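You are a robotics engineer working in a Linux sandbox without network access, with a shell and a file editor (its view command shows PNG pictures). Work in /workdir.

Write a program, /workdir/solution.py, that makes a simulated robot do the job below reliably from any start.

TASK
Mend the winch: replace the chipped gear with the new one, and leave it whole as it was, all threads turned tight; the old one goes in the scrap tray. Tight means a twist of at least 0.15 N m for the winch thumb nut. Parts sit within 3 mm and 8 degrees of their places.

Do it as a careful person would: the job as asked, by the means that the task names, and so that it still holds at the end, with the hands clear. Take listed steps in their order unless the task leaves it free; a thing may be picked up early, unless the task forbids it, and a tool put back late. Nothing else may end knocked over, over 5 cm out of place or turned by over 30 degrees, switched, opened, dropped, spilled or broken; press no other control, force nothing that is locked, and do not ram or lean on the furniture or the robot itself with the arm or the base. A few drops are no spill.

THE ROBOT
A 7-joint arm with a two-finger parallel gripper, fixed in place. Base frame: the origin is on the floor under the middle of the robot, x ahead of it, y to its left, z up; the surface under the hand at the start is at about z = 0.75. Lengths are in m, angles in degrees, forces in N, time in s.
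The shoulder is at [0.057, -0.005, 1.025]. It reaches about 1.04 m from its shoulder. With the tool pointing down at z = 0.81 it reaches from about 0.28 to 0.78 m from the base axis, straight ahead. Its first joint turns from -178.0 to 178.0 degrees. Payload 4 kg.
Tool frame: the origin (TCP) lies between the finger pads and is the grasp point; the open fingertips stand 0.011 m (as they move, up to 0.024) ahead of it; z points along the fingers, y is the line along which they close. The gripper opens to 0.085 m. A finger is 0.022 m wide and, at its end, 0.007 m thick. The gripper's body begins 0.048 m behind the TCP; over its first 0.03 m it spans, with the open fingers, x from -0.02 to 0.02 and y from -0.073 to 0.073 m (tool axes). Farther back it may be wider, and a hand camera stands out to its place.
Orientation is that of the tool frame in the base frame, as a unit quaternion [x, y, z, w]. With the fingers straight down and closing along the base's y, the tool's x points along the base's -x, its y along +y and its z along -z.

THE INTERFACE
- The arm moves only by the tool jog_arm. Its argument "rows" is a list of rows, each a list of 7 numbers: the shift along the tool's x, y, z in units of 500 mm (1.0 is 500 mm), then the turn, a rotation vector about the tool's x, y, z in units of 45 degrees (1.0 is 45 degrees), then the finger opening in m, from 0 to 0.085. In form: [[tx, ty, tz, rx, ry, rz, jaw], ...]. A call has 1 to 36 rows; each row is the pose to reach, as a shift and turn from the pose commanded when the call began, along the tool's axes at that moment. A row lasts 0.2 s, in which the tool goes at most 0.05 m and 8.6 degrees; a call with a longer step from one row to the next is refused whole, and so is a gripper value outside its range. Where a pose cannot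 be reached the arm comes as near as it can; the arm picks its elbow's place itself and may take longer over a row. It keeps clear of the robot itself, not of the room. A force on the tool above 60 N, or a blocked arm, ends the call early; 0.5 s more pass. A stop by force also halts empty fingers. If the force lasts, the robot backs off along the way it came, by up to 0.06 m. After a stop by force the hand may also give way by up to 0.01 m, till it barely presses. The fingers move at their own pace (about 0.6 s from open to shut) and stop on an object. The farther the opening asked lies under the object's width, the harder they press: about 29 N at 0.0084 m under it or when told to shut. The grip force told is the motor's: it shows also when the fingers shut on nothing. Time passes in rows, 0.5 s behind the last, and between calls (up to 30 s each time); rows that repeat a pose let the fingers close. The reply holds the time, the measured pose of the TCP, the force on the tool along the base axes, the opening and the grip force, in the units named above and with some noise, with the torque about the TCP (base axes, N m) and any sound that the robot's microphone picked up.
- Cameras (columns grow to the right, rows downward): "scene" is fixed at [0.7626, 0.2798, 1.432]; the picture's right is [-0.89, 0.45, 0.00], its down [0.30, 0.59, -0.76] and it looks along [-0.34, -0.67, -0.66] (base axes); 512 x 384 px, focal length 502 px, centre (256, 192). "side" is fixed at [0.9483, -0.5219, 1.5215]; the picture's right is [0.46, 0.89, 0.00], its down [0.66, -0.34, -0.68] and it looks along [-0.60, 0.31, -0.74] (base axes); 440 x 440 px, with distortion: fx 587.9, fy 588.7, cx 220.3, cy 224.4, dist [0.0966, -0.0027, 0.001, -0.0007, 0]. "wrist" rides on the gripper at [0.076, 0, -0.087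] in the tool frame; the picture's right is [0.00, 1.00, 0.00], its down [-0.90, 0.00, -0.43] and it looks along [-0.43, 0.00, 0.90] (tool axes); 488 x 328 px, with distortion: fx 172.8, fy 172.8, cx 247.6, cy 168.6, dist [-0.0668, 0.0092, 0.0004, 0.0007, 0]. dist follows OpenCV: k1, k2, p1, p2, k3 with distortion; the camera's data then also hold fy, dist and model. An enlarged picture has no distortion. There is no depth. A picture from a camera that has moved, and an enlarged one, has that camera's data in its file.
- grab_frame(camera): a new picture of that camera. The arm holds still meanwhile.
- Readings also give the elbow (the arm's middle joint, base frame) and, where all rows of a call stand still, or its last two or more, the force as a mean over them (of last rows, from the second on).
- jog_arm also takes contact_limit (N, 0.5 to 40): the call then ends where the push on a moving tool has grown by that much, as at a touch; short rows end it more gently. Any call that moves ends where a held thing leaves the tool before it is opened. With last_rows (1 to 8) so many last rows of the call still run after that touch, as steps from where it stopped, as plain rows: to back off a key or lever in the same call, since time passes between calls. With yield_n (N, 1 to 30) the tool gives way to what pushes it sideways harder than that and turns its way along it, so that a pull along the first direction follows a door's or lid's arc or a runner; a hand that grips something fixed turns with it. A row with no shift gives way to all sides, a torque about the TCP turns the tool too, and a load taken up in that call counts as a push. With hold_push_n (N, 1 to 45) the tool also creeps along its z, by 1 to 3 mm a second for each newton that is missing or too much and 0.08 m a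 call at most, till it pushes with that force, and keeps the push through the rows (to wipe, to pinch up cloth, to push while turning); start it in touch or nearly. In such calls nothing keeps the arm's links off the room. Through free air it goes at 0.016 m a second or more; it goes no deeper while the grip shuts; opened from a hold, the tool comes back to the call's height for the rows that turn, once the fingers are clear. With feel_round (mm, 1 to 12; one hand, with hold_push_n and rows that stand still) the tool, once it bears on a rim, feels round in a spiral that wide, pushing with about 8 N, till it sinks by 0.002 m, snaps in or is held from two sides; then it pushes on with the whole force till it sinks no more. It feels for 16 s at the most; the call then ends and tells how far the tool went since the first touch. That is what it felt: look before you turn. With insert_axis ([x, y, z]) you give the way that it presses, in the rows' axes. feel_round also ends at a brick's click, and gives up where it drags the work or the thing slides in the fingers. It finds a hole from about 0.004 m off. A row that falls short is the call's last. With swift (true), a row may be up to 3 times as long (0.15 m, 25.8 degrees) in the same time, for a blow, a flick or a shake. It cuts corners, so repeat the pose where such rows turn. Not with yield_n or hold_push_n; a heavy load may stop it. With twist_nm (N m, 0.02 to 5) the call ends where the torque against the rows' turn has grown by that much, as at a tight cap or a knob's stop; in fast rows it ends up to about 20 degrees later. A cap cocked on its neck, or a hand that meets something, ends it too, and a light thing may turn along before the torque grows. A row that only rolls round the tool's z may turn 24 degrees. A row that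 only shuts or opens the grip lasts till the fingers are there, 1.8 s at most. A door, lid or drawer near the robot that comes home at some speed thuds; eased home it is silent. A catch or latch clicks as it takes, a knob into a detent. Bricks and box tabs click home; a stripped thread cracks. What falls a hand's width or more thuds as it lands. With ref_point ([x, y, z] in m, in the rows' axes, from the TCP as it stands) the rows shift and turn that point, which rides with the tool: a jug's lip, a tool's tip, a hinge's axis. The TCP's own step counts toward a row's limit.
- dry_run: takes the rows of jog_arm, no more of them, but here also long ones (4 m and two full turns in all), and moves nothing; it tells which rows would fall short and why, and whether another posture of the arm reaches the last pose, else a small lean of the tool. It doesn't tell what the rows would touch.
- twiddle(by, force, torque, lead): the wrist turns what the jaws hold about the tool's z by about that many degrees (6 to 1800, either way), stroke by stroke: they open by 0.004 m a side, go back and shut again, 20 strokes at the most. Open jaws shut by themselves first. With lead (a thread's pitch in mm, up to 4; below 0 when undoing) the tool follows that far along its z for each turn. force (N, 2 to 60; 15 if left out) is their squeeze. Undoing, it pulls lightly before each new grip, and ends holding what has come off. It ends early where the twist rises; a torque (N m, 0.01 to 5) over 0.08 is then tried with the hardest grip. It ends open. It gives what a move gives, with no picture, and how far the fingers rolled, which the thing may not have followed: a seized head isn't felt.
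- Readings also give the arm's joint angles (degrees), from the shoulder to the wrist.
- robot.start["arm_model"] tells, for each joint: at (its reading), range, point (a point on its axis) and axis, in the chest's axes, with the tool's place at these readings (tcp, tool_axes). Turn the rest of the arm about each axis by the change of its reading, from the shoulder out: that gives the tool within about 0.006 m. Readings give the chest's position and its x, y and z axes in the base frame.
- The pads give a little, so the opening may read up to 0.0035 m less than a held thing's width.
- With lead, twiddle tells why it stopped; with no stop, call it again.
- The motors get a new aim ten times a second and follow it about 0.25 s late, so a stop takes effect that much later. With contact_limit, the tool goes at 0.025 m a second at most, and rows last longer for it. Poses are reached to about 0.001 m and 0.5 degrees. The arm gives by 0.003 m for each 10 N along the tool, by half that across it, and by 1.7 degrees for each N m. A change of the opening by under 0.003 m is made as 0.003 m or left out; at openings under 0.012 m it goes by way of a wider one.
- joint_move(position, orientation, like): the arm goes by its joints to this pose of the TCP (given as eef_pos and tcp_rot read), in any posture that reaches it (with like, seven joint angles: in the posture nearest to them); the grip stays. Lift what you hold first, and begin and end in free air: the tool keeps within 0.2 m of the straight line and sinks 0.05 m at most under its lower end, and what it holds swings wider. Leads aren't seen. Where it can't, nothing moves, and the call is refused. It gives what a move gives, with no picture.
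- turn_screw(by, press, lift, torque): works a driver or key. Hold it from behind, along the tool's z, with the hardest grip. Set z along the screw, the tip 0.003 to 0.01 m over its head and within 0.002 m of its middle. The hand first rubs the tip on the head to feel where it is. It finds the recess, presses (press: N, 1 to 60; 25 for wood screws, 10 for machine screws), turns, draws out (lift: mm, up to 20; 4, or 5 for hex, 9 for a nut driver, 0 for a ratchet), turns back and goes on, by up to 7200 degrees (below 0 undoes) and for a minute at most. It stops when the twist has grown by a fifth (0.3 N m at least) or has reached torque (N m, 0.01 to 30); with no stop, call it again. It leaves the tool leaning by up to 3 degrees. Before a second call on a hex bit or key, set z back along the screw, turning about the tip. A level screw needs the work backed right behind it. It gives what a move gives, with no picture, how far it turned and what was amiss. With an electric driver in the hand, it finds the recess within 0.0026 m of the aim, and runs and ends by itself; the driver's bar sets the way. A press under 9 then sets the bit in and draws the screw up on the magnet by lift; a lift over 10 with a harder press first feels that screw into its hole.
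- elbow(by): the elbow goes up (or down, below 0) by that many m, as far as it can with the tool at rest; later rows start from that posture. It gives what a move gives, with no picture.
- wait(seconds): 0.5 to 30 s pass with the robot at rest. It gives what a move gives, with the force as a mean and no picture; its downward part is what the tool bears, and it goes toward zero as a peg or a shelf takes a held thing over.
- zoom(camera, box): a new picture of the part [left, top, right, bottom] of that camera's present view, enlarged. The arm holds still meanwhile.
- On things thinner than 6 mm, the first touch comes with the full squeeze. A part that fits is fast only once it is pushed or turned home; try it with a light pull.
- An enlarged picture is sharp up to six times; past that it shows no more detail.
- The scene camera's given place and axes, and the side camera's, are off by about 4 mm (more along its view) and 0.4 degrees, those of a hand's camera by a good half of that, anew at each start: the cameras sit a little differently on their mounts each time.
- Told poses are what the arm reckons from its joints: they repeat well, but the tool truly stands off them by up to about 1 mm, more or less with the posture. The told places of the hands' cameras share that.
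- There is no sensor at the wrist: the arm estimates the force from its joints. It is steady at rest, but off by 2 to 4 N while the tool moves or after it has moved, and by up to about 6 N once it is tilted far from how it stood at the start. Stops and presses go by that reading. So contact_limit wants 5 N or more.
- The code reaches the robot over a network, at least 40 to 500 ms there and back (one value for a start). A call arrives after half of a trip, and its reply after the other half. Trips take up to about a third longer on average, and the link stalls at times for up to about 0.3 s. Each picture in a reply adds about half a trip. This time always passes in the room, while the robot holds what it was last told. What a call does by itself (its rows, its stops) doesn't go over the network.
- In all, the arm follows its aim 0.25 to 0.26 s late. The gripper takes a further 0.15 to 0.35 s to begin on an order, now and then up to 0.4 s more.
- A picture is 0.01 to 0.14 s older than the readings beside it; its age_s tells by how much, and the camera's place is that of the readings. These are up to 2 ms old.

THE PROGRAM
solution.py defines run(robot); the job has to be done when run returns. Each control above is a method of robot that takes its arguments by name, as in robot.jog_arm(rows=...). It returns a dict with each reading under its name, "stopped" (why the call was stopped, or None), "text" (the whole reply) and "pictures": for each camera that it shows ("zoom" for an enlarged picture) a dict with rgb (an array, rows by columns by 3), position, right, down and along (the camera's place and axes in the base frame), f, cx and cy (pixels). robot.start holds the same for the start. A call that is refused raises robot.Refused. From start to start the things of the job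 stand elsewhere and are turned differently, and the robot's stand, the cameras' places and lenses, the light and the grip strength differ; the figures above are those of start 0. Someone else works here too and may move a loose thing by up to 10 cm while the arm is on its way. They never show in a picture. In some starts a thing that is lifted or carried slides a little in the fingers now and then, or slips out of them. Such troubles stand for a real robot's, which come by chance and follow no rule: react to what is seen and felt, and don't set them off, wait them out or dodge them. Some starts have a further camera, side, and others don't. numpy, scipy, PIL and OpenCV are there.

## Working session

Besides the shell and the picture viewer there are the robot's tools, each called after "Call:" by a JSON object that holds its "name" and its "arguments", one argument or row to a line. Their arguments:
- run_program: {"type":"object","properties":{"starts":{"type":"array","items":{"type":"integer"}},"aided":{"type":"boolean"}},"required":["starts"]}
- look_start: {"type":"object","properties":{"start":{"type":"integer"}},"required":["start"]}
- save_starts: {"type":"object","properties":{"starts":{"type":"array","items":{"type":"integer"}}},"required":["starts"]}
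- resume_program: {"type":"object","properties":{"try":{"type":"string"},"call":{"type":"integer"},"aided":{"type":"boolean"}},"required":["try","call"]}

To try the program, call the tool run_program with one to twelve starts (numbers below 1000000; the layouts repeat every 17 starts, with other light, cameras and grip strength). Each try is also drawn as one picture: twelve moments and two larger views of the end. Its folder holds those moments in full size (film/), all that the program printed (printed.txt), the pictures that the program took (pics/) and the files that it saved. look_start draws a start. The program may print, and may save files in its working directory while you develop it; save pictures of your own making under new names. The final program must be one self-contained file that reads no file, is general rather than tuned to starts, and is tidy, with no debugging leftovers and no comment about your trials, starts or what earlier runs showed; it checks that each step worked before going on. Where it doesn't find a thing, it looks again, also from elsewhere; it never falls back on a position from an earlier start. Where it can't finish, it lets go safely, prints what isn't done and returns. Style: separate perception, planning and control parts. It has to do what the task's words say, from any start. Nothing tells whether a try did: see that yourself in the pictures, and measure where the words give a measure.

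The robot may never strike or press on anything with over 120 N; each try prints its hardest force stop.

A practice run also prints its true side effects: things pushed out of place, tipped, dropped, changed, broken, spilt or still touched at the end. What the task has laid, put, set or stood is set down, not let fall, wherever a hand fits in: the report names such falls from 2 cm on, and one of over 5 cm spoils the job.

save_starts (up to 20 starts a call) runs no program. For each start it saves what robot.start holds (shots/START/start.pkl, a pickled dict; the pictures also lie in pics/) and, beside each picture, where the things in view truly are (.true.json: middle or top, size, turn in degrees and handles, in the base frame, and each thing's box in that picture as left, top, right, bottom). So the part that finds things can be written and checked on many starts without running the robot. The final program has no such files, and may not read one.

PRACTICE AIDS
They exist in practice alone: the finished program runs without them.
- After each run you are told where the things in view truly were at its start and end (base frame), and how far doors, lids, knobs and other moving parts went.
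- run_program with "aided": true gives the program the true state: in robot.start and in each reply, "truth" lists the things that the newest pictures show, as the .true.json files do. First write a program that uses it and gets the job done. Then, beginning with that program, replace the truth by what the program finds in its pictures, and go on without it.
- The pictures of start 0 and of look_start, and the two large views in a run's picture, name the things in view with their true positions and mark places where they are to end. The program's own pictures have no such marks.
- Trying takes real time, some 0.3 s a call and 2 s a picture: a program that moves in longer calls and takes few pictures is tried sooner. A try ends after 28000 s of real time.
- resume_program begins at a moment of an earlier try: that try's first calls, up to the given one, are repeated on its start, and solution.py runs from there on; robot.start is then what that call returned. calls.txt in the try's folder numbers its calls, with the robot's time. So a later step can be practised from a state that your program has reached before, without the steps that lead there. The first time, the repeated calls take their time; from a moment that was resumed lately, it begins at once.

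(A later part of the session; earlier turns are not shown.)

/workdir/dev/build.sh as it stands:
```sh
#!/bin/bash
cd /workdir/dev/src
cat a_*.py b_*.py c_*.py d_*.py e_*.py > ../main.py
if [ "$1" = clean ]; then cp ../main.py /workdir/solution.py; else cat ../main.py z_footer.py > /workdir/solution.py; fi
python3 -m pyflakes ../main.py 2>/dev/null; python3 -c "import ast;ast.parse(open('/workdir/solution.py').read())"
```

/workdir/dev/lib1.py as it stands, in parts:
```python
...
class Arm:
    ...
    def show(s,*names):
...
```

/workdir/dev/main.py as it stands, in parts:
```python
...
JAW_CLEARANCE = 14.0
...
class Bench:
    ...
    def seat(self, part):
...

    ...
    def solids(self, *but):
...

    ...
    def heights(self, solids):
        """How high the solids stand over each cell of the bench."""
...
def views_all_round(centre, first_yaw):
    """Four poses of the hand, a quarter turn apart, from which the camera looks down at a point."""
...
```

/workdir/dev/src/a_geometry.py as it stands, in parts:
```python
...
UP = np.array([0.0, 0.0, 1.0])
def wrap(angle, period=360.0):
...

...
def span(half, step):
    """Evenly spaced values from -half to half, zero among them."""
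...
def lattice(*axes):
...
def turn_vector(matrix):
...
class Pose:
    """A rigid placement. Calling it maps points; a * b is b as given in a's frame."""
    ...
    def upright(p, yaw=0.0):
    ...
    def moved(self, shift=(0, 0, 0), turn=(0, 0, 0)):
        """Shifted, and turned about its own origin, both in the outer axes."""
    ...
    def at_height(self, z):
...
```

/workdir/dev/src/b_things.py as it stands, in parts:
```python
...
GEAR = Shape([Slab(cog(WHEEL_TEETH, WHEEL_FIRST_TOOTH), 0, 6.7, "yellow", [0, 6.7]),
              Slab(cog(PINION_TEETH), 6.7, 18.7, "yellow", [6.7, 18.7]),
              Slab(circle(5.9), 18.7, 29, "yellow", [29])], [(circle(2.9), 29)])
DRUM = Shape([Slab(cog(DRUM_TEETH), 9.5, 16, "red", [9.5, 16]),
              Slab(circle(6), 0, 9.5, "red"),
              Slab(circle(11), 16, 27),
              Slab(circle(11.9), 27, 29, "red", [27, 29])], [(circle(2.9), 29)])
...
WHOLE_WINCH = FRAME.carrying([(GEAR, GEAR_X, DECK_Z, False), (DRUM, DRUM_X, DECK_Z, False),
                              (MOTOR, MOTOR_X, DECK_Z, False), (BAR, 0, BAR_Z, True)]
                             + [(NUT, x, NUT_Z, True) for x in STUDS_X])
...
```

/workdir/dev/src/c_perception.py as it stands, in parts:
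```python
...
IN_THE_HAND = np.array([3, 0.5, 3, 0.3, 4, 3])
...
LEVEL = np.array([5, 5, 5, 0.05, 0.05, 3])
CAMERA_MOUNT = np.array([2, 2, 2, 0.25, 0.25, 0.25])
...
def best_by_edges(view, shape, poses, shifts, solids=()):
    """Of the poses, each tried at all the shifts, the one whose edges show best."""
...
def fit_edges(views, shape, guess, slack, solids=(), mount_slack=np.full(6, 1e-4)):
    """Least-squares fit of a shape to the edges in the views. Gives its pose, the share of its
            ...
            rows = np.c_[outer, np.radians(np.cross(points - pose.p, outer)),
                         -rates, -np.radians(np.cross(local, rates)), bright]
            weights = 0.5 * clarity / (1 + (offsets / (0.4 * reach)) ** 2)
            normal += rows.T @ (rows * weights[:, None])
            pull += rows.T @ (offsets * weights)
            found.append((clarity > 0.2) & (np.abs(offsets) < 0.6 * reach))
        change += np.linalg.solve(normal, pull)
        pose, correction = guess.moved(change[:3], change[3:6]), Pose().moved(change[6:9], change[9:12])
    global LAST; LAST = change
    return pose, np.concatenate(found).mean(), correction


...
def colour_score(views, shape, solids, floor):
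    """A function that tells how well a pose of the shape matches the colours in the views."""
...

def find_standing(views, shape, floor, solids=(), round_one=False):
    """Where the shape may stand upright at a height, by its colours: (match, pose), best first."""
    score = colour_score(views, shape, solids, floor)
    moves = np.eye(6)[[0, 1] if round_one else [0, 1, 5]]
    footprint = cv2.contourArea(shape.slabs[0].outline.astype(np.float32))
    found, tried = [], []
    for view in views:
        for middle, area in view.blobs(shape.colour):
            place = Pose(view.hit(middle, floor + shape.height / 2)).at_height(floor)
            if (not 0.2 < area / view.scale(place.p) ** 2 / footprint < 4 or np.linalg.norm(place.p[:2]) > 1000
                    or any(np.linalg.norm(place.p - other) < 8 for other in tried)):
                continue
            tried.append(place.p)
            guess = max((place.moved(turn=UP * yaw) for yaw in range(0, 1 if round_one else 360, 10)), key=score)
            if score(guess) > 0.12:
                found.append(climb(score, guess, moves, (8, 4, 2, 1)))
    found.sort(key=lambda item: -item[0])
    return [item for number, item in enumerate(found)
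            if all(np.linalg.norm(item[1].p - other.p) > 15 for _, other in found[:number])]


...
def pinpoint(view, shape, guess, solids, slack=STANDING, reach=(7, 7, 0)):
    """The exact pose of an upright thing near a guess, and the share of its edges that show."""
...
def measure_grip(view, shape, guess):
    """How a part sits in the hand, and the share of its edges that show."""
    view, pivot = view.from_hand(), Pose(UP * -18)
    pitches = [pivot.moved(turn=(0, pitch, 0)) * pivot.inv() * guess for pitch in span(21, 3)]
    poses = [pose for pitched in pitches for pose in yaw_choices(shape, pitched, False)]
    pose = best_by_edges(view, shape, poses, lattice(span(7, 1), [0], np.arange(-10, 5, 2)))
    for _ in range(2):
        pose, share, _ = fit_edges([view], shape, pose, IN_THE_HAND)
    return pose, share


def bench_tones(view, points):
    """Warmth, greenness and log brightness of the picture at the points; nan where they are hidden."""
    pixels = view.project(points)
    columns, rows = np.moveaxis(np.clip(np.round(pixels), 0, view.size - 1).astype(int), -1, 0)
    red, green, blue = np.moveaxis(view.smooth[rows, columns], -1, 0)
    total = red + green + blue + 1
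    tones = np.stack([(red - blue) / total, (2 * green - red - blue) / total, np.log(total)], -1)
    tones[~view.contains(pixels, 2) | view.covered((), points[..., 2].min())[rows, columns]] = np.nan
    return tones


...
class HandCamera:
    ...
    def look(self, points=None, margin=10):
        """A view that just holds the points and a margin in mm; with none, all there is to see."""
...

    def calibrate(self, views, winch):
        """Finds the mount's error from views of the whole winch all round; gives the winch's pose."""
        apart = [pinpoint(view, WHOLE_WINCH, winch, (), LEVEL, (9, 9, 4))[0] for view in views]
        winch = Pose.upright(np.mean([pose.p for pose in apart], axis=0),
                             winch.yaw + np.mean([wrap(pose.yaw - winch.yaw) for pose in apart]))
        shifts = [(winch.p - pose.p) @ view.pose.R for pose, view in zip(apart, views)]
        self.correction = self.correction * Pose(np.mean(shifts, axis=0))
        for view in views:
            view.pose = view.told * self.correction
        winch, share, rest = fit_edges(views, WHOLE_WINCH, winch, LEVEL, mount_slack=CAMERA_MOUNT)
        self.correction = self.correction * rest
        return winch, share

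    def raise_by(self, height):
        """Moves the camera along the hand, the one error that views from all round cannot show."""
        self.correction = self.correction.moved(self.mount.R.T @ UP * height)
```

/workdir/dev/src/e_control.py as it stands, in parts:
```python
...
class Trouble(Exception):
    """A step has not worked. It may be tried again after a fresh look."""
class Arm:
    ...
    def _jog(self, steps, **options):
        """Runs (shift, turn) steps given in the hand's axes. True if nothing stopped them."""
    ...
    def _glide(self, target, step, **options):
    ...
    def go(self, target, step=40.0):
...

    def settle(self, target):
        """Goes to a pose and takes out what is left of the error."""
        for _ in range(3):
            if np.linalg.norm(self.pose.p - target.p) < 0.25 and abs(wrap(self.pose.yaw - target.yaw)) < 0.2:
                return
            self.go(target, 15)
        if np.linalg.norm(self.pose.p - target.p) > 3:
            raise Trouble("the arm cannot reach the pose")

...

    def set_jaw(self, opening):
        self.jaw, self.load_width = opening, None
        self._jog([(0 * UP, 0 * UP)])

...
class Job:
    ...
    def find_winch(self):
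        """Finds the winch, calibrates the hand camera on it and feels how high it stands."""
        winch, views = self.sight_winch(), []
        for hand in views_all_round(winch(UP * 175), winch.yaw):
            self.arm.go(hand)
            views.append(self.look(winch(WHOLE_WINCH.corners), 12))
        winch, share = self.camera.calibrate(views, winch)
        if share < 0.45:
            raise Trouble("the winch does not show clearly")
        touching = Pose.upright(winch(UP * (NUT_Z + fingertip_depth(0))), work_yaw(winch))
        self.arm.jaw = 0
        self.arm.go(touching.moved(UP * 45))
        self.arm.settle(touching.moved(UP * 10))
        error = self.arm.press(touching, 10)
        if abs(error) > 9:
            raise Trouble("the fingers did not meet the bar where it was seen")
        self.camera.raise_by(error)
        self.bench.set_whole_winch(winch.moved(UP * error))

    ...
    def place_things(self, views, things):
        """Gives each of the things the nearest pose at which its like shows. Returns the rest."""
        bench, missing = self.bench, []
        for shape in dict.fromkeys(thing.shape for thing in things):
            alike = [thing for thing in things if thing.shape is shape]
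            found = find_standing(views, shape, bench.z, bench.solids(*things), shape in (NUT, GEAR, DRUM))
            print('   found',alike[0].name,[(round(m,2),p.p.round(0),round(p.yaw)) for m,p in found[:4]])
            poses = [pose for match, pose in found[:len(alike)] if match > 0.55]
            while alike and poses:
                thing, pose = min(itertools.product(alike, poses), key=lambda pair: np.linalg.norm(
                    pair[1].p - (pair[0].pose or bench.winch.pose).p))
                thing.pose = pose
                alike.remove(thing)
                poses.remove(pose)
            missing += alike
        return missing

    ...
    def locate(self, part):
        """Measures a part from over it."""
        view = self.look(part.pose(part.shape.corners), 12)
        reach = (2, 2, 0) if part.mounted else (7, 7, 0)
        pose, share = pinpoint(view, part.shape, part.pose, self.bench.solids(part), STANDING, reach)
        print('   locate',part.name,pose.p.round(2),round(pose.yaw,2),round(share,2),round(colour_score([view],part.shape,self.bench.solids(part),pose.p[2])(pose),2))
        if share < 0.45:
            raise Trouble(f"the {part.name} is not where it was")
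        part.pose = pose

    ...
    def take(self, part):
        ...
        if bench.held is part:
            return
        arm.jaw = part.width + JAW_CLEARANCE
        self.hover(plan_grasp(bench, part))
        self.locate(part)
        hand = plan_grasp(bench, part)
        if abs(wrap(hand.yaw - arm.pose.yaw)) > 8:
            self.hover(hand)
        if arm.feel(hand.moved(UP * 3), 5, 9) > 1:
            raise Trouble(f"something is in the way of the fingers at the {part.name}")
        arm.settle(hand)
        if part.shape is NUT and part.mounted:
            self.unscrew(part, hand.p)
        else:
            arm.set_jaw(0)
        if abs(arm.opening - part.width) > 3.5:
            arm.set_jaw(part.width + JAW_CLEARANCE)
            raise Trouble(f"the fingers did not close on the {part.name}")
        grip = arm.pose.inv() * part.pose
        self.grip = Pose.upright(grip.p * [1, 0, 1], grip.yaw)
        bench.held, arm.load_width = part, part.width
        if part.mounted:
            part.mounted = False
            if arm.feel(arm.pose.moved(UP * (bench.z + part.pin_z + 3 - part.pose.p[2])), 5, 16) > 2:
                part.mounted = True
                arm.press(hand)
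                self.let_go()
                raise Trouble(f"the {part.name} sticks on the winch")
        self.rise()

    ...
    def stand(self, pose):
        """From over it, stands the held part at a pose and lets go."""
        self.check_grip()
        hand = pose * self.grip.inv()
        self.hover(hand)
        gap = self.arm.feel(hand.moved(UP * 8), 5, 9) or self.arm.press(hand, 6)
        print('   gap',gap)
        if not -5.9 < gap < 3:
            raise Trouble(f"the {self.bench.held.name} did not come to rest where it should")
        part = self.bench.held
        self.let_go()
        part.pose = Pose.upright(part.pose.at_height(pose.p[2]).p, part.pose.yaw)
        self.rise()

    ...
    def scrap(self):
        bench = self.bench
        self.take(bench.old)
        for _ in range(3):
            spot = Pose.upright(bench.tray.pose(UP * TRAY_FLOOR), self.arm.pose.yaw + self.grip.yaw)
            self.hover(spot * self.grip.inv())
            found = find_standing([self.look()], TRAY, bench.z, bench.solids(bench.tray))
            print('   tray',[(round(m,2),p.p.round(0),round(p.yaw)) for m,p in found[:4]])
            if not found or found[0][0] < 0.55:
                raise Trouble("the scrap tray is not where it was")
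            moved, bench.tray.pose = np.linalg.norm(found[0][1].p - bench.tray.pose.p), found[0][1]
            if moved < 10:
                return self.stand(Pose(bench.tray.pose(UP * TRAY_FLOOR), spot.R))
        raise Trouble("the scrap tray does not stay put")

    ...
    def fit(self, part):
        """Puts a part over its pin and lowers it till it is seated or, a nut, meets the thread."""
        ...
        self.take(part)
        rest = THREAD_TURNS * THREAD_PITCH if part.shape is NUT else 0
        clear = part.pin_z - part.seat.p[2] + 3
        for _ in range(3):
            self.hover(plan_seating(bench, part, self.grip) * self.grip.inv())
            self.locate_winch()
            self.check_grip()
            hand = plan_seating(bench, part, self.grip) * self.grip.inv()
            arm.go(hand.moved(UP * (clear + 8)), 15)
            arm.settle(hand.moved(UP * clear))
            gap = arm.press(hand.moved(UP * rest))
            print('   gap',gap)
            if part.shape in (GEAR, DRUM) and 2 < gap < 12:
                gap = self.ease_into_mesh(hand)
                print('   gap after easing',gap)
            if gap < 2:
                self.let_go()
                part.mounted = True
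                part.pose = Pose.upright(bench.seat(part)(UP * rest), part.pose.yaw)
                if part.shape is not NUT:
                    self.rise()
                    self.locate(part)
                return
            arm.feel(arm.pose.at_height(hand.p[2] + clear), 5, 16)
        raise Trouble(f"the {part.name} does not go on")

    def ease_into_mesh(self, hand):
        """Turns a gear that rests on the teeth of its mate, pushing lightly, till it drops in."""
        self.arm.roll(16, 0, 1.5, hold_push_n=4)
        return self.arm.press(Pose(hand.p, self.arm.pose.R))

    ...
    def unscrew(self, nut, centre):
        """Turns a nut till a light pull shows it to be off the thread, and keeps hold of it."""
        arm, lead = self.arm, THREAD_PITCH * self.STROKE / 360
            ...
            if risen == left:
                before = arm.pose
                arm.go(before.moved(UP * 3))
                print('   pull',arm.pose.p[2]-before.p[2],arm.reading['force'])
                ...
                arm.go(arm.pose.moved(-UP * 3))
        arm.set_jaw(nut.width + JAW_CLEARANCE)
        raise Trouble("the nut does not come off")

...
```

```bash
cd /workdir; python3 - <<'E'
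p='dev/src/c_perception.py'; s=open(p).read()
s=s.replace("    global LAST; LAST = change\n","")
old=s[s.index("    pose = best_by_edges(view, shape, poses, lattice(span(7, 1)"):s.index("def bench_tones")]
new='''    fits = []
    for pose in (guess, best_by_edges(view, shape, poses, lattice(span(7, 1), [0], np.arange(-10, 5, 1.5)))):
        pose = fit_edges([view], shape, pose, IN_THE_HAND)[0]
        fits.append(fit_edges([view], shape, pose, IN_THE_HAND)[:2])
    return max(fits, key=lambda fit: fit[1])


'''
s=s.replace(old,new)
old=s[s.index("    def calibrate"):s.index("    def raise_by")]
new='''    def calibrate(self, views, winch):
        """Finds the mount's error from views of the whole winch, all round and from two heights.
        Gives the winch's pose and the share of its edges that show."""
        apart = [pinpoint(view, WHOLE_WINCH, winch, (), LEVEL, (9, 9, 4))[0] for view in views]
        winch = Pose.upright(np.mean([pose.p for pose in apart], axis=0),
                             winch.yaw + np.mean([wrap(pose.yaw - winch.yaw) for pose in apart]))
        shifts = [(winch.p - pose.p) @ view.pose.R for pose, view in zip(apart, views)]
        rest = Pose(np.mean(shifts, axis=0))
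        for _ in range(2):
            self.correction = self.correction * rest
            for view in views:
                view.pose = view.told * self.correction
            winch, share, rest = fit_edges(views, WHOLE_WINCH, winch, LEVEL, mount_slack=CAMERA_MOUNT)
        self.correction = self.correction * rest
        print('   calib', self.correction.p, turn_vector(self.correction.R), winch.p, winch.yaw, winch.lean, share)
        return winch, share

'''
s=s.replace(old,new)
s=s.replace("np.linalg.norm(place.p[:2]) > 1000","np.linalg.norm(place.p[:2] - centre[:2]) > 380").replace("def find_standing(views, shape, floor, solids=(), round_one=False):\n    \"\"\"Where the shape may stand upright at a height, by its colours: (match, pose), best first.\"\"\"\n",
"def find_standing(views, shape, centre, solids=(), round_one=False):\n    \"\"\"Where the shape may stand upright around a point, by its colours: (match, pose), best first.\"\"\"\n    floor = centre[2]\n")
open(p,'w').write(s)

p='dev/src/e_control.py'; s=open(p).read()
old=s[s.index("    def settle"):s.index("    def set_jaw")]
new='''    def settle(self, target, point=(0, 0, 0)):
        """Goes to a pose, and tries on till a point of the hand is as near its place as it gets."""
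        self.go(target, 15)
        for enough in np.arange(0.3, 0.9, 0.1):
            here = self.pose
            if np.abs(turn_vector(here.R.T @ target.R)).max() > 0.6:
                self.go(target)
                continue
            error = target(point) - here(point)
            if np.linalg.norm(error[:2]) < enough and abs(error[2]) < 1:
                return
            self.go(here.moved(error))
        if np.linalg.norm(self.pose.p - target.p) > 3:
            raise Trouble("the arm cannot reach the pose")

    def feel(self, height, step=2.0, limit=7.0, sure=0.0):
        """Goes straight up or down to a height unless the hand meets something. A stop farther from
        it than sure has to repeat itself to count. Gives the distance that is left."""
        left = np.inf
        while not self._glide(self.pose.at_height(height), step, contact_limit=limit):
            before, left = left, abs(self.pose.p[2] - height)
            if left < sure or before - left < 0.7:
                return left
        return 0.0

    def press(self, height, beyond=9.0):
        """Lowers the hand till it bears on something. Gives how far above a height that is."""
        self.feel(height - beyond, sure=beyond + 1.2)
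        return self.pose.p[2] - height

    def nudge(self, rise):
        """Asks for a short move up or down, so that the arm's give limits the force. Gives how far
        the hand has followed."""
        before = self.pose
        self.go(before.moved(UP * rise), 2)
        return self.pose.p[2] - before.p[2]

    def feel_for_hole(self):
        """Feels round with a part that bears on the tip of its pin, and lets it sink."""
        self._jog([(0 * UP, 0 * UP)] * 2, hold_push_n=6, feel_round=2.5)
        print('   feel_round', self.reading['stopped'], self.reading['text'].split('chest axes')[1][50:])

'''
s=s.replace(old,new)
old=s[s.index("        for hand in views_all_round(winch(UP * 175)"):s.index("        winch, share = self.camera.calibrate")]
new='''        for height, order in ((270, 1), (135, -1)):
            for hand in views_all_round(winch(UP * height), winch.yaw)[::order]:
                self.arm.go(hand)
                views.append(self.look(winch(WHOLE_WINCH.corners), 12))
'''
s=s.replace(old,new)
s=s.replace("error = self.arm.press(touching, 10)\n        if abs(error) > 9:","error = self.arm.press(touching.p[2], 14)\n        print('   touch',error)\n        if abs(error) > 9:")
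s=s.replace("find_standing(views, shape, bench.z,","find_standing(views, shape, bench.winch.pose.at_height(bench.z).p,").replace("TRAY, bench.z, bench","TRAY, bench.tray.pose.p, bench")
s=s.replace("match > 0.55]","match > 0.5]")
s=s.replace(",round(colour_score([view],part.shape,self.bench.solids(part),pose.p[2])(pose),2))",")")
s=s.replace("if arm.feel(hand.moved(UP * 3), 5, 9) > 1:","arm.settle(hand.at_height(arm.pose.p[2]))\n        if arm.feel(hand.p[2] + 3, 5, 9) > 1:")
s=s.replace("if arm.feel(arm.pose.moved(UP * (bench.z + part.pin_z + 3 - part.pose.p[2])), 5, 16) > 2:","if arm.feel(bench.z + part.pin_z + 3 - self.grip.p[2], 5, 16) > 2:")
s=s.replace("                arm.press(hand)\n","                arm.press(hand.p[2])\n")
s=s.replace("gap = self.arm.feel(hand.moved(UP * 8), 5, 9) or self.arm.press(hand, 6)","gap = self.arm.feel(hand.p[2] + 8, 5, 9) or self.arm.press(hand.p[2])").replace("if not -5.9 < gap < 3:","if abs(gap) > 3:")
old=s[s.index("            arm.go(hand.moved(UP * (clear + 8)), 15)"):s.index("            if part.shape in (GEAR, DRUM) and 2 < gap")]
new='''            arm.settle(hand.moved(UP * clear), self.grip.p)
            print('   settled',(arm.pose*self.grip).p-bench.seat(part).p,(arm.pose*self.grip).lean,(arm.pose*self.grip).yaw-(hand*self.grip).yaw)
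            went = arm.nudge(-8)
            print('   went',went,arm.reading['force'],(arm.pose*self.grip).p-bench.seat(part).p)
            if went > -6:
                arm.nudge(3)
                arm.feel_for_hole()
            gap = arm.press(hand.p[2] + rest)
            print('   gap',gap)
'''
s=s.replace(old,new)
s=s.replace("arm.feel(arm.pose.at_height(hand.p[2] + clear), 5, 16)","arm.feel(hand.p[2] + clear, 5, 16)")
s=s.replace("return self.arm.press(Pose(hand.p, self.arm.pose.R))","return self.arm.press(hand.p[2])")
old=s[s.index("                before = arm.pose\n"):s.index("        arm.set_jaw(nut.width + JAW_CLEARANCE)\n        raise Trouble(\"the nut does not come off\")")]
new='''                went = arm.nudge(4)
                print('   pull',went,arm.reading['force'])
                if went > 2:
                    nut.pose = Pose(arm.pose.p - UP * nut.grip_z, nut.pose.R)
                    return
                arm.nudge(-4)
'''
s=s.replace(old,new)
open(p,'w').write(s)
E
dev/build.sh; grep -n "feel(\|press(" dev/src/e_control.py
```

```text
75:    def feel(self, height, step=2.0, limit=7.0, sure=0.0):
85:    def press(self, height, beyond=9.0):
87:        self.feel(height - beyond, sure=beyond + 1.2)
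235:        error = self.arm.press(touching.p[2], 14)
321:        if arm.feel(hand.p[2] + 3, 5, 9) > 1:
336:            if arm.feel(bench.z + part.pin_z + 3 - self.grip.p[2], 5, 16) > 2:
338:                arm.press(hand.p[2])
353:        gap = self.arm.feel(hand.p[2] + 8, 5, 9) or self.arm.press(hand.p[2])
408:            gap = arm.press(hand.p[2] + rest)
421:            arm.feel(hand.p[2] + clear, 5, 16)
427:        return self.arm.press(hand.p[2])
```

Call:
{"name": "run_program", "arguments": {
  "starts": [3,14],
  "aided": true
}}

```text
start 3: the program ran to its end; ended at 546 s after 228 calls; force stops 0; side effects: none; picture: runs/018_start3/film.png
truly, at the start (base frame, m): new gear middle [0.347, -0.443, 0.764], turned -142.0 degrees; drum gear middle [0.168, -0.545, 0.8], turned -180.0 degrees; bridge bar middle [0.192, -0.545, 0.821], turned -180.0 degrees; winch thumb nut middle [0.264, -0.545, 0.833], turned -180.0 degrees; winch thumb nut middle [0.12, -0.545, 0.833], turned -180.0 degrees; chipped gear middle [0.204, -0.545, 0.8], turned -180.0 degrees; scrap tray top [0.066, -0.439, 0.754], turned -9.0 degrees; plywood board middle [0.57, -0.45, 0.754], turned 166.0 degrees
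truly, at the end (base frame, m): new gear middle [0.347, -0.443, 0.764], turned -142.0 degrees; drum gear middle [0.168, -0.545, 0.8], turned -180.0 degrees; bridge bar middle [0.192, -0.545, 0.821], turned -180.0 degrees; winch thumb nut middle [0.192, -0.443, 0.757], turned -49.0 degrees; winch thumb nut middle [0.179, -0.649, 0.757], turned -75.0 degrees; chipped gear middle [0.204, -0.545, 0.8], turned -180.0 degrees; scrap tray top [0.066, -0.439, 0.754], turned -9.0 degrees; scrap tray middle [0.066, -0.439, 0.762], turned -9.0 degrees; dynamo crank middle [0.287, -0.657, 0.818], turned to 0.0 degrees (shut 0.0, open 360.0)
truly, parts that move: dynamo crank turns from 0 (shut) to 360 (open) degrees: 0 at the start, 0 to 0 on the way, 0 at the end; lamp head turns from 0 (shut) to 60 (open) degrees: -0 at the start, -0 to -0 on the way, -0 at the end; fan switch turns from -14 (shut) to 14 (open) degrees: -14 at the start, -14 to -14 on the way, -14 at the end; fan second spring slides from 0 (shut) to 9 (open) mm: 8.4 at the start, 8.4 to 8.4 on the way, 8.4 at the end; tilting solar panel turns from 0 (shut) to 80 (open) degrees: -0 at the start, -0 to -0 on the way, -0 at the end
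-768.,  750.]), 91), (np.float64(0.12), array([ 129., -183.,  750.]), -30)]
   found bridge bar [(np.float64(0.38), array([  48., -350.,  750.]), -8), (np.float64(0.24), array([  16., -296.,  750.]), -60), (np.float64(0.21), array([ 146., -212.,  750.]), 95), (np.float64(0.14), array([ 283., -658.,  750.]), 2)]
Trouble while trying to take off the bridge bar: cannot see the bridge bar
   found scrap tray [(np.float64(0.93), array([  66., -440.,  750.]), 171)]
   found new gear [(np.float64(0.83), array([ 349., -443.,  750.]), 0), (np.float64(0.46), array([-129., -788.,  750.]), 0)]
   found bridge bar [(np.float64(0.35), array([ 244., -867.,  750.]), 98), (np.float64(0.29), array([ 117., -296.,  750.]), 60), (np.float64(0.28), array([  80., -352.,  750.]), -30), (np.float64(0.27), array([ 136., -965.,  750.]), -110)]
   found thumb nut [(np.float64(0.87), array([ 180., -652.,  750.]), 0), (np.float64(0.84), array([ 192., -444.,  750.]), 0)]
   found bridge bar [(np.float64(0.52), array([ 128., -263.,  750.]), -44), (np.float64(0.25), array([ 129., -819.,  750.]), -130), (np.float64(0.25), array([ 127., -335.,  750.]), 0), (np.float64(0.23), array([ 113., -784.,  750.]), -159)]
   locate bridge bar [ 123.5  -265.56  750.  ] -44.61 0.23
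Trouble while trying to take off the bridge bar: the bridge bar is not where it was
   found scrap tray [(np.float64(0.92), array([  67., -440.,  750.]), -10)]
   found new gear [(np.float64(0.82), array([ 349., -443.,  750.]), 0), (np.float64(0.49), array([-129., -788.,  750.]), 0)]
   found bridge bar [(np.float64(0.28), array([  79., -355.,  750.]), -30), (np.float64(0.27), array([ 117., -296.,  750.]), 60), (np.float64(0.25), array([ 135., -955.,  750.]), -112), (np.float64(0.24), array([-126., -737.,  750.]), 72)]
   found thumb nut [(np.float64(0.87), array([ 181., -652.,  750.]), 0), (np.float64(0.83), array([ 191., -444.,  750.]), 0)]
   found bridge bar [(np.float64(0.54), array([ 145., -277.,  750.]), 134), (np.float64(0.47), array([  93., -246.,  750.]), 152), (np.float64(0.25), array([ 123., -337.,  750.]), 0), (np.float64(0.22), array([ 239., -682.,  750.]), 0)]
   locate bridge bar [ 137.61 -278.38  750.  ] -43.8 0.18
Trouble while trying to take off the bridge bar: the bridge bar is not where it was
Not done: take off the bridge bar; take off the drum gear; put the chipped gear in the scrap tray; fit the new gear; fit the drum gear; fit the bridge bar; screw the thumb nut on tight; screw the thumb nut on tight

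start 14: the program ran to its end; ended at 774 s after 380 calls; force stops 0; side effects: none; picture: runs/018_start14/film.png
truly, at the start (base frame, m): new gear middle [0.345, -0.391, 0.764], turned 5.0 degrees; drum gear middle [0.168, -0.495, 0.8], turned 180.0 degrees; bridge bar middle [0.192, -0.495, 0.821], turned 180.0 degrees; winch thumb nut middle [0.264, -0.495, 0.833], turned 180.0 degrees; winch thumb nut middle [0.12, -0.495, 0.833], turned 180.0 degrees; chipped gear middle [0.204, -0.495, 0.8], turned 180.0 degrees; scrap tray top [0.051, -0.409, 0.754], turned -147.0 degrees; scrap tray middle [0.051, -0.409, 0.762], turned -147.0 degrees; dynamo crank middle [0.286, -0.607, 0.818], turned to 0.0 degrees (shut 0.0, open 360.0)
truly, at the end (base frame, m): new gear middle [0.204, -0.495, 0.8], turned 1.0 degrees; drum gear middle [0.168, -0.495, 0.8], turned 180.0 degrees; bridge bar middle [0.192, -0.496, 0.821], turned 180.0 degrees; winch thumb nut middle [0.264, -0.495, 0.833], turned -131.0 degrees; winch thumb nut middle [0.12, -0.495, 0.833], turned -172.0 degrees; chipped gear middle [0.051, -0.411, 0.768], turned 180.0 degrees; scrap tray top [0.051, -0.409, 0.754], turned -147.0 degrees; scrap tray middle [0.051, -0.409, 0.762], turned -147.0 degrees; dynamo crank middle [0.286, -0.607, 0.818], turned to 0.0 degrees (shut 0.0, open 360.0); propeller middle [0.171, -0.739, 0.81], turned -172.0 degrees; hand dynamo middle [0.32, -0.61, 0.773], turned 175.0 degrees; fan switch middle [0.077, -0.763, 0.776], turned to -14.0 degrees (shut -14.0, open 14.0); battery fan model middle [0.135, -0.785, 0.786], turned -172.0 degrees; red motor lead middle [-0.109, -0.651, 0.751]; black motor lead middle [-0.115, -0.651, 0.751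]; round motor middle [-0.117, -0.696, 0.756], turned 180.0 degrees
truly, parts that move: dynamo crank turns from 0 (shut) to 360 (open) degrees: 0 at the start, 0 to 0 on the way, 0 at the end; fan switch turns from -14 (shut) to 14 (open) degrees: -14 at the start, -14 to -14 on the way, -14 at the end; lamp head turns from 0 (shut) to 60 (open) degrees: -0 at the start, -0 to -0 on the way, -0 at the end; fan second spring slides from 0 (shut) to 9 (open) mm: 8.4 at the start, 8.4 to 8.4 on the way, 8.4 at the end
bears again, or is held from two sides; the commanded pose is now the measured one
   gap -0.5170177978502579
   locate drum gear [ 167.48 -496.07  786.13] 6.58 0.89
Done: fit the drum gear
   locate bridge bar [ -43.55 -456.65  750.  ] -60.47 1.0
   winch [ 191.74 -495.89  750.16] -0.31 0.96
   grip bridge bar [ -0.03   0.   -26.7 ] -> [ -0.22   0.69 -26.91] [-0.05 -0.26  0.  ] -0.24 0.99
   settled [ 0.26 -0.08 26.53] [-0.16  0.09 -0.  ] -0.04937073287157273
   went -8.300000000000068 [-1.5, 2.4, 1.2] [-0.19  0.82 18.23]
   gap -0.06993654191933274
   locate bridge bar [ 191.84 -496.55  816.16] -0.35 1.0
Done: fit the bridge bar
   locate thumb nut [ 190.42 -393.13  749.59] -121.65 0.92
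   winch [ 191.9  -495.19  749.7 ] -0.46 0.91
   grip thumb nut [  0.09   0.   -27.41] -> [  2.02   0.66 -26.7 ] [ 0.8   2.13 -0.  ] -164.5 0.93
   settled [ 0.02 -0.17 16.77] [-0.25  0.04 -0.  ] 0.11127382973884892
   went -8.200000000000045 [0.8, 1.4, 1.1] [0.43 0.83 8.58]
   gap 0.5706254392200663
   ! call 309 twiddle the twist at the wrist rose to the torque asked for None
   twiddle 0]]
fingers rolled: 0.0
strokes: 2
stopped: the twist at the wrist rose to the torque asked for
Done: screw the thumb nut on tight
   locate thumb nut [ 255.47 -406.4   749.48] -134.24 0.9
   winch [ 191.61 -496.5   749.78] -0.3 0.93
   grip thumb nut [  0.26  -0.   -27.32] -> [  1.65   0.62 -27.34] [-0.2   2.17 -0.  ] 165.89 0.93
   settled [ 0.28  0.7  17.72] [-0.05  0.2  -0.  ] -0.16345867642090184
   went -6.0 [0.6, 2.4, 5.7] [ 0.48  0.2  11.72]
   gap 5.1209280299874536
   winch [ 192.02 -496.47  749.79] -0.3 0.92
   grip thumb nut [  1.65   0.62 -27.34] -> [  1.61   0.61 -27.37] [-0.08  2.17 -0.  ] 167.0 0.9
   settled [ 0.31 -0.18 17.37] [-0.04 -0.05 -0.  ] 0.4123496976379215
   went -5.300000000000068 [-1.8, 4.0, 6.8] [ 0.37 -0.38 12.08]
   ! call 347 jog_arm stopped in row 2: it sank and bears again, or is held from two sides; the commanded pose is now the measured one None
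   feel_round stopped in row 2: it sank and bears again, or is held from two sides; the commanded pose is now the measured one 0]]
stopped in row 2: it sank and bears again, or is held from two sides; the commanded pose is now the measured one
   gap -0.3261354508919112
   ! call 377 twiddle the twist at the wrist rose to the torque asked for None
   twiddle 0]]
fingers rolled: 21.0
strokes: 2
stopped: the twist at the wrist rose to the torque asked for
Done: screw the thumb nut on tight
The winch is mended.
```

```bash
cd /workdir; head -c 3500 runs/018_start3/printed.txt; echo ------; grep -v found runs/018_start14/printed.txt | head -70
```

```text
   calib [-1.23  1.6  -1.42] [-0.02 -0.17 -0.12] [ 192.31 -545.7   749.5 ] 0.3894436737139317 [-0.05  0.05 -0.  ] 0.8287267260321499
   touch 0.5039207827742302
Done: find the winch
   found scrap tray [(np.float64(0.93), array([  66., -439.,  750.]), 171)]
   found new gear [(np.float64(0.84), array([ 348., -440.,  750.]), 0), (np.float64(0.48), array([-129., -788.,  750.]), 0)]
Done: look over the bench
   locate thumb nut [ 264.33 -545.8   825.94] 0.86 0.91
   pull 2.9999999999998863 [-0.8, -0.1, 0.1]
   grip thumb nut [  0.11   0.   -27.3 ] -> [  0.32   0.47 -28.57] [ 1.22 -0.32 -0.  ] -84.82 0.93
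   gap -0.07017447796783927
Done: take off the thumb nut
   locate thumb nut [ 120.19 -546.01  826.06] -0.25 0.96
   pull 3.1000000000000227 [0.3, 0.4, -0.6]
   grip thumb nut [ -0.01   0.   -27.3 ] -> [  1.1    0.55 -28.44] [ 1.01 -0.    0.  ] -71.74 0.93
   gap 0.4328957545454841
Done: take off the thumb nut
   locate bridge bar [ 192.38 -546.2   816.  ] 0.32 0.97
   ! call 131 jog_arm stopped in row 5: the held thing left the tool; the commanded pose is now the measured one None
Trouble while trying to take off the bridge bar: the part has slipped out of the fingers
   found scrap tray [(np.float64(0.93), array([  66., -439.,  750.]), 171)]
   found new gear [(np.float64(0.83), array([ 346., -443.,  750.]), 0), (np.float64(0.47), array([-131., -791.,  750.]), 0)]
   found bridge bar [(np.float64(0.28), array([ 136., -962.,  750.]), -110), (np.float64(0.27), array([  80., -355.,  750.]), -27), (np.float64(0.26), array([ 113., -298.,  750.]), 60), (np.float64(0.25), array([ 248., -790.,  750.]), 73)]
   found thumb nut [(np.float64(0.88), array([ 180., -651.,  750.]), 0), (np.float64(0.86), array([ 191., -444.,  750.]), 0)]
   found bridge bar [(np.float64(0.51), array([ 135., -267.,  750.]), -46), (np.float64(0.32), array([ 122., -306.,  750.]), 166), (np.float64(0.25), array([ 123., -335.,  750.]), 0), (np.float64(0.22), array([ 246., -684.,  750.]), 1)]
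   locate bridge bar [ 129.28 -269.62  750.  ] -44.32 0.19
Trouble while trying to take off the bridge bar: the bridge bar is not where it was
   found scrap tray [(np.float64(0.93), array([  66., -440.,  750.]), 171)]
   found new gear [(np.float64(0.83), array([ 349., -441.,  750.]), 0), (np.float64(0.49), array([-129., -788.,  750.]), 0)]
   found bridge bar [(np.float64(0.36), array([ 248., -872.,  750.]), 102), (np.float64(0.28), array([ 115., -297.,  750.]), 60), (np.float64(0.27), array([  69., -348.,  750.]), -26), (np.float64(0.25), array([ 140., -945.,  750.]), 71)]
   found thumb nut [(np.float64(0.87), array([ 180., -651.,  750.]), 0), (np.float64(0.86), array([ 191., -444.,  750.]), 0)]
   found bridge bar [(np.float64(0.46), array([ 104., -251.,  750.]), -32), (np.float64(0.34), array([ 120., -800.,  750.]), -142), (np.float64(0.32), array([ 120., -316.,  750.]), -12), (np.float64(0.26), array([ 129., -813.,  750.]), -132)]
   found bridge bar [(np.float64(0.41), array([ 279., -569.,  750.]), -30), (np.float64(0.3), array([ 330., -594.,  750.]), 158), (np.float64(0.28), array([ 365., -550.,  750.]), 160), (np.float64(0.17), array([  47., -342.,  750.]), -140)]
   found bridge bar [(np.float64(0.3), array([-166., -750.,  750.]), 54), (np.float64(0.28), array([ 293., -768.,  750.]), 91), (np.float64(0.12), array([ 129., -183.,  750.]), -30)]
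   found bridge bar [(np.float64(0.38), array([  48., -350.,  750.]), -8), (np.float64(0.24), array([  16., -296.,  750.]), -60), (np.f------
   calib [-2.03  2.36 -2.89] [0.14 0.02 0.42] [ 191.38 -496.09  749.45] -0.30161265569403356 [-0.01  0.1   0.  ] 0.8775177552683665
   touch 0.14524722750263663
Done: find the winch
Done: look over the bench
   locate thumb nut [ 263.24 -495.88  825.48] -2.2 0.87
   pull 2.5 [1.8, 4.0, -1.3]
   grip thumb nut [ -0.16   0.   -27.3 ] -> [ -0.87   0.71 -27.28] [1.9  0.11 0.  ] -90.07 0.91
   gap 0.3711467445762082
Done: take off the thumb nut
   locate thumb nut [ 119.34 -495.73  825.73] -0.06 0.9
   pull 2.6000000000000227 [2.2, 1.9, -1.4]
   grip thumb nut [ -0.21   0.   -27.3 ] -> [ -0.3    0.71 -27.5 ] [ 1.09 -0.17 -0.  ] -72.19 0.96
   gap 0.4301441693543211
Done: take off the thumb nut
   locate bridge bar [ 191.57 -495.85  815.6 ] -0.36 0.98
   grip bridge bar [  0.17  -0.   -25.5 ] -> [  1.04   0.57 -25.12] [-0.03 -0.16 -0.  ] 0.02 0.97
   gap 0.069627630456921
Done: take off the bridge bar
   locate drum gear [ 167.38 -495.63  785.64] 6.6 0.87
   grip drum gear [ -0.21  -0.   -44.06] -> [  0.49   0.63 -44.45] [-0.08 -0.04 -0.  ] 6.43 0.84
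   gap -0.16158576022064608
Done: take off the drum gear
   locate chipped gear [ 202.86 -495.53  785.58] -0.31 0.82
   tray [(np.float64(0.97), array([  51., -409.,  750.]), 32)]
   grip chipped gear [ -0.74  -0.   -44.02] -> [  0.14   0.67 -44.14] [-0.03 -0.22  0.  ] -0.4 0.87
   gap -0.4359464867295628
Done: put the chipped gear in the scrap tray
   locate motor pinion [ 237.58 -495.96  785.52] -0.3 0.99
   locate new gear [ 344.68 -391.25  749.6 ] 5.23 0.88
   winch [ 192.   -495.96  749.75] -0.24 0.78
   grip new gear [ -0.03  -0.   -43.7 ] -> [  0.03   0.59 -43.92] [-0.31 -0.18  0.  ] 5.5 0.92
   settled [ 0.1  -0.55 39.96] [ 0.02 -0.54 -0.  ] -0.008295243167469546
   went -3.300000000000068 [-2.9, 1.4, 8.3] [ 0.3  -0.35 36.66]
   ! call 209 jog_arm stopped in row 2: it sank and bears again, or is held from two sides; the commanded pose is now the measured one None
   feel_round stopped in row 2: it sank and bears again, or is held from two sides; the commanded pose is now the measured one 0]]
stopped in row 2: it sank and bears again, or is held from two sides; the commanded pose is now the measured one
   gap -0.23810225077443192
   locate new gear [ 203.34 -495.96  785.72] 0.88 0.87
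Done: fit the new gear
   locate drum gear [ 189.64 -615.6   749.61] 6.13 0.89
   winch [ 191.59 -495.92  750.09] -0.33 0.79
   grip drum gear [  0.19  -0.   -44.09] -> [  0.87   0.67 -44.38] [-0.07 -0.47 -0.  ] 6.39 0.87
   settled [ 0.46 -0.15 39.98] [-0.02 -0.02  0.  ] 0.3322136553395909
   went -3.7999999999999545 [-0.4, 2.6, 9.2] [-0.64 -0.44 36.18]
   ! call 231 jog_arm stopped in row 2: it sank and bears again, or is held from two sides; the commanded pose is now the measured one None
   feel_round stopped in row 2: it sank and bears again, or is held from two sides; the commanded pose is now the measured one 0]]
stopped in row 2: it sank and bears again, or is held from two sides; the commanded pose is now the measured one
   gap -0.5170177978502579
   locate drum gear [ 167.48 -496.07  786.13] 6.58 0.89
Done: fit the drum gear
   locate bridge bar [ -43.55 -456.65  750.  ] -60.47 1.0
   winch [ 191.74 -495.89  750.16] -0.31 0.96
   grip bridge bar [ -0.03   0.   -26.7 ] -> [ -0.22   0.69 -26.91] [-0.05 -0.26  0.  ] -0.24 0.99
   settled [ 0.26 -0.08 26.53] [-0.16  0.09 -0.  ] -0.04937073287157273
   went -8.300000000000068 [-1.5, 2.4, 1.2] [-0.19  0.82 18.23]
   gap -0.06993654191933274
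   locate bridge bar [ 191.84 -496.55  816.16] -0.35 1.0
Done: fit the bridge bar
   locate thumb nut [ 190.42 -393.13  749.59] -121.65 0.92
   winch [ 191.9  -495.19  749.7 ] -0.46 0.91
   grip thumb nut [  0.09   0.   -27.41] -> [  2.02   0.66 -26.7 ] [ 0.8   2.13 -0.  ] -164.5 0.93
   settled [ 0.02 -0.17 16.77] [-0.25  0.04 -0.  ] 0.11127382973884892
   went -8.200000000000045 [0.8, 1.4, 1.1] [0.43 0.83 8.58]
   gap 0.5706254392200663
   ! call 309 twiddle the twist at the wrist rose to the torque asked for None
   twiddle 0]]
fingers rolled: 0.0
strokes: 2
stopped: the twist at the wrist rose to the torque asked for
Done: screw the thumb nut on tight
```

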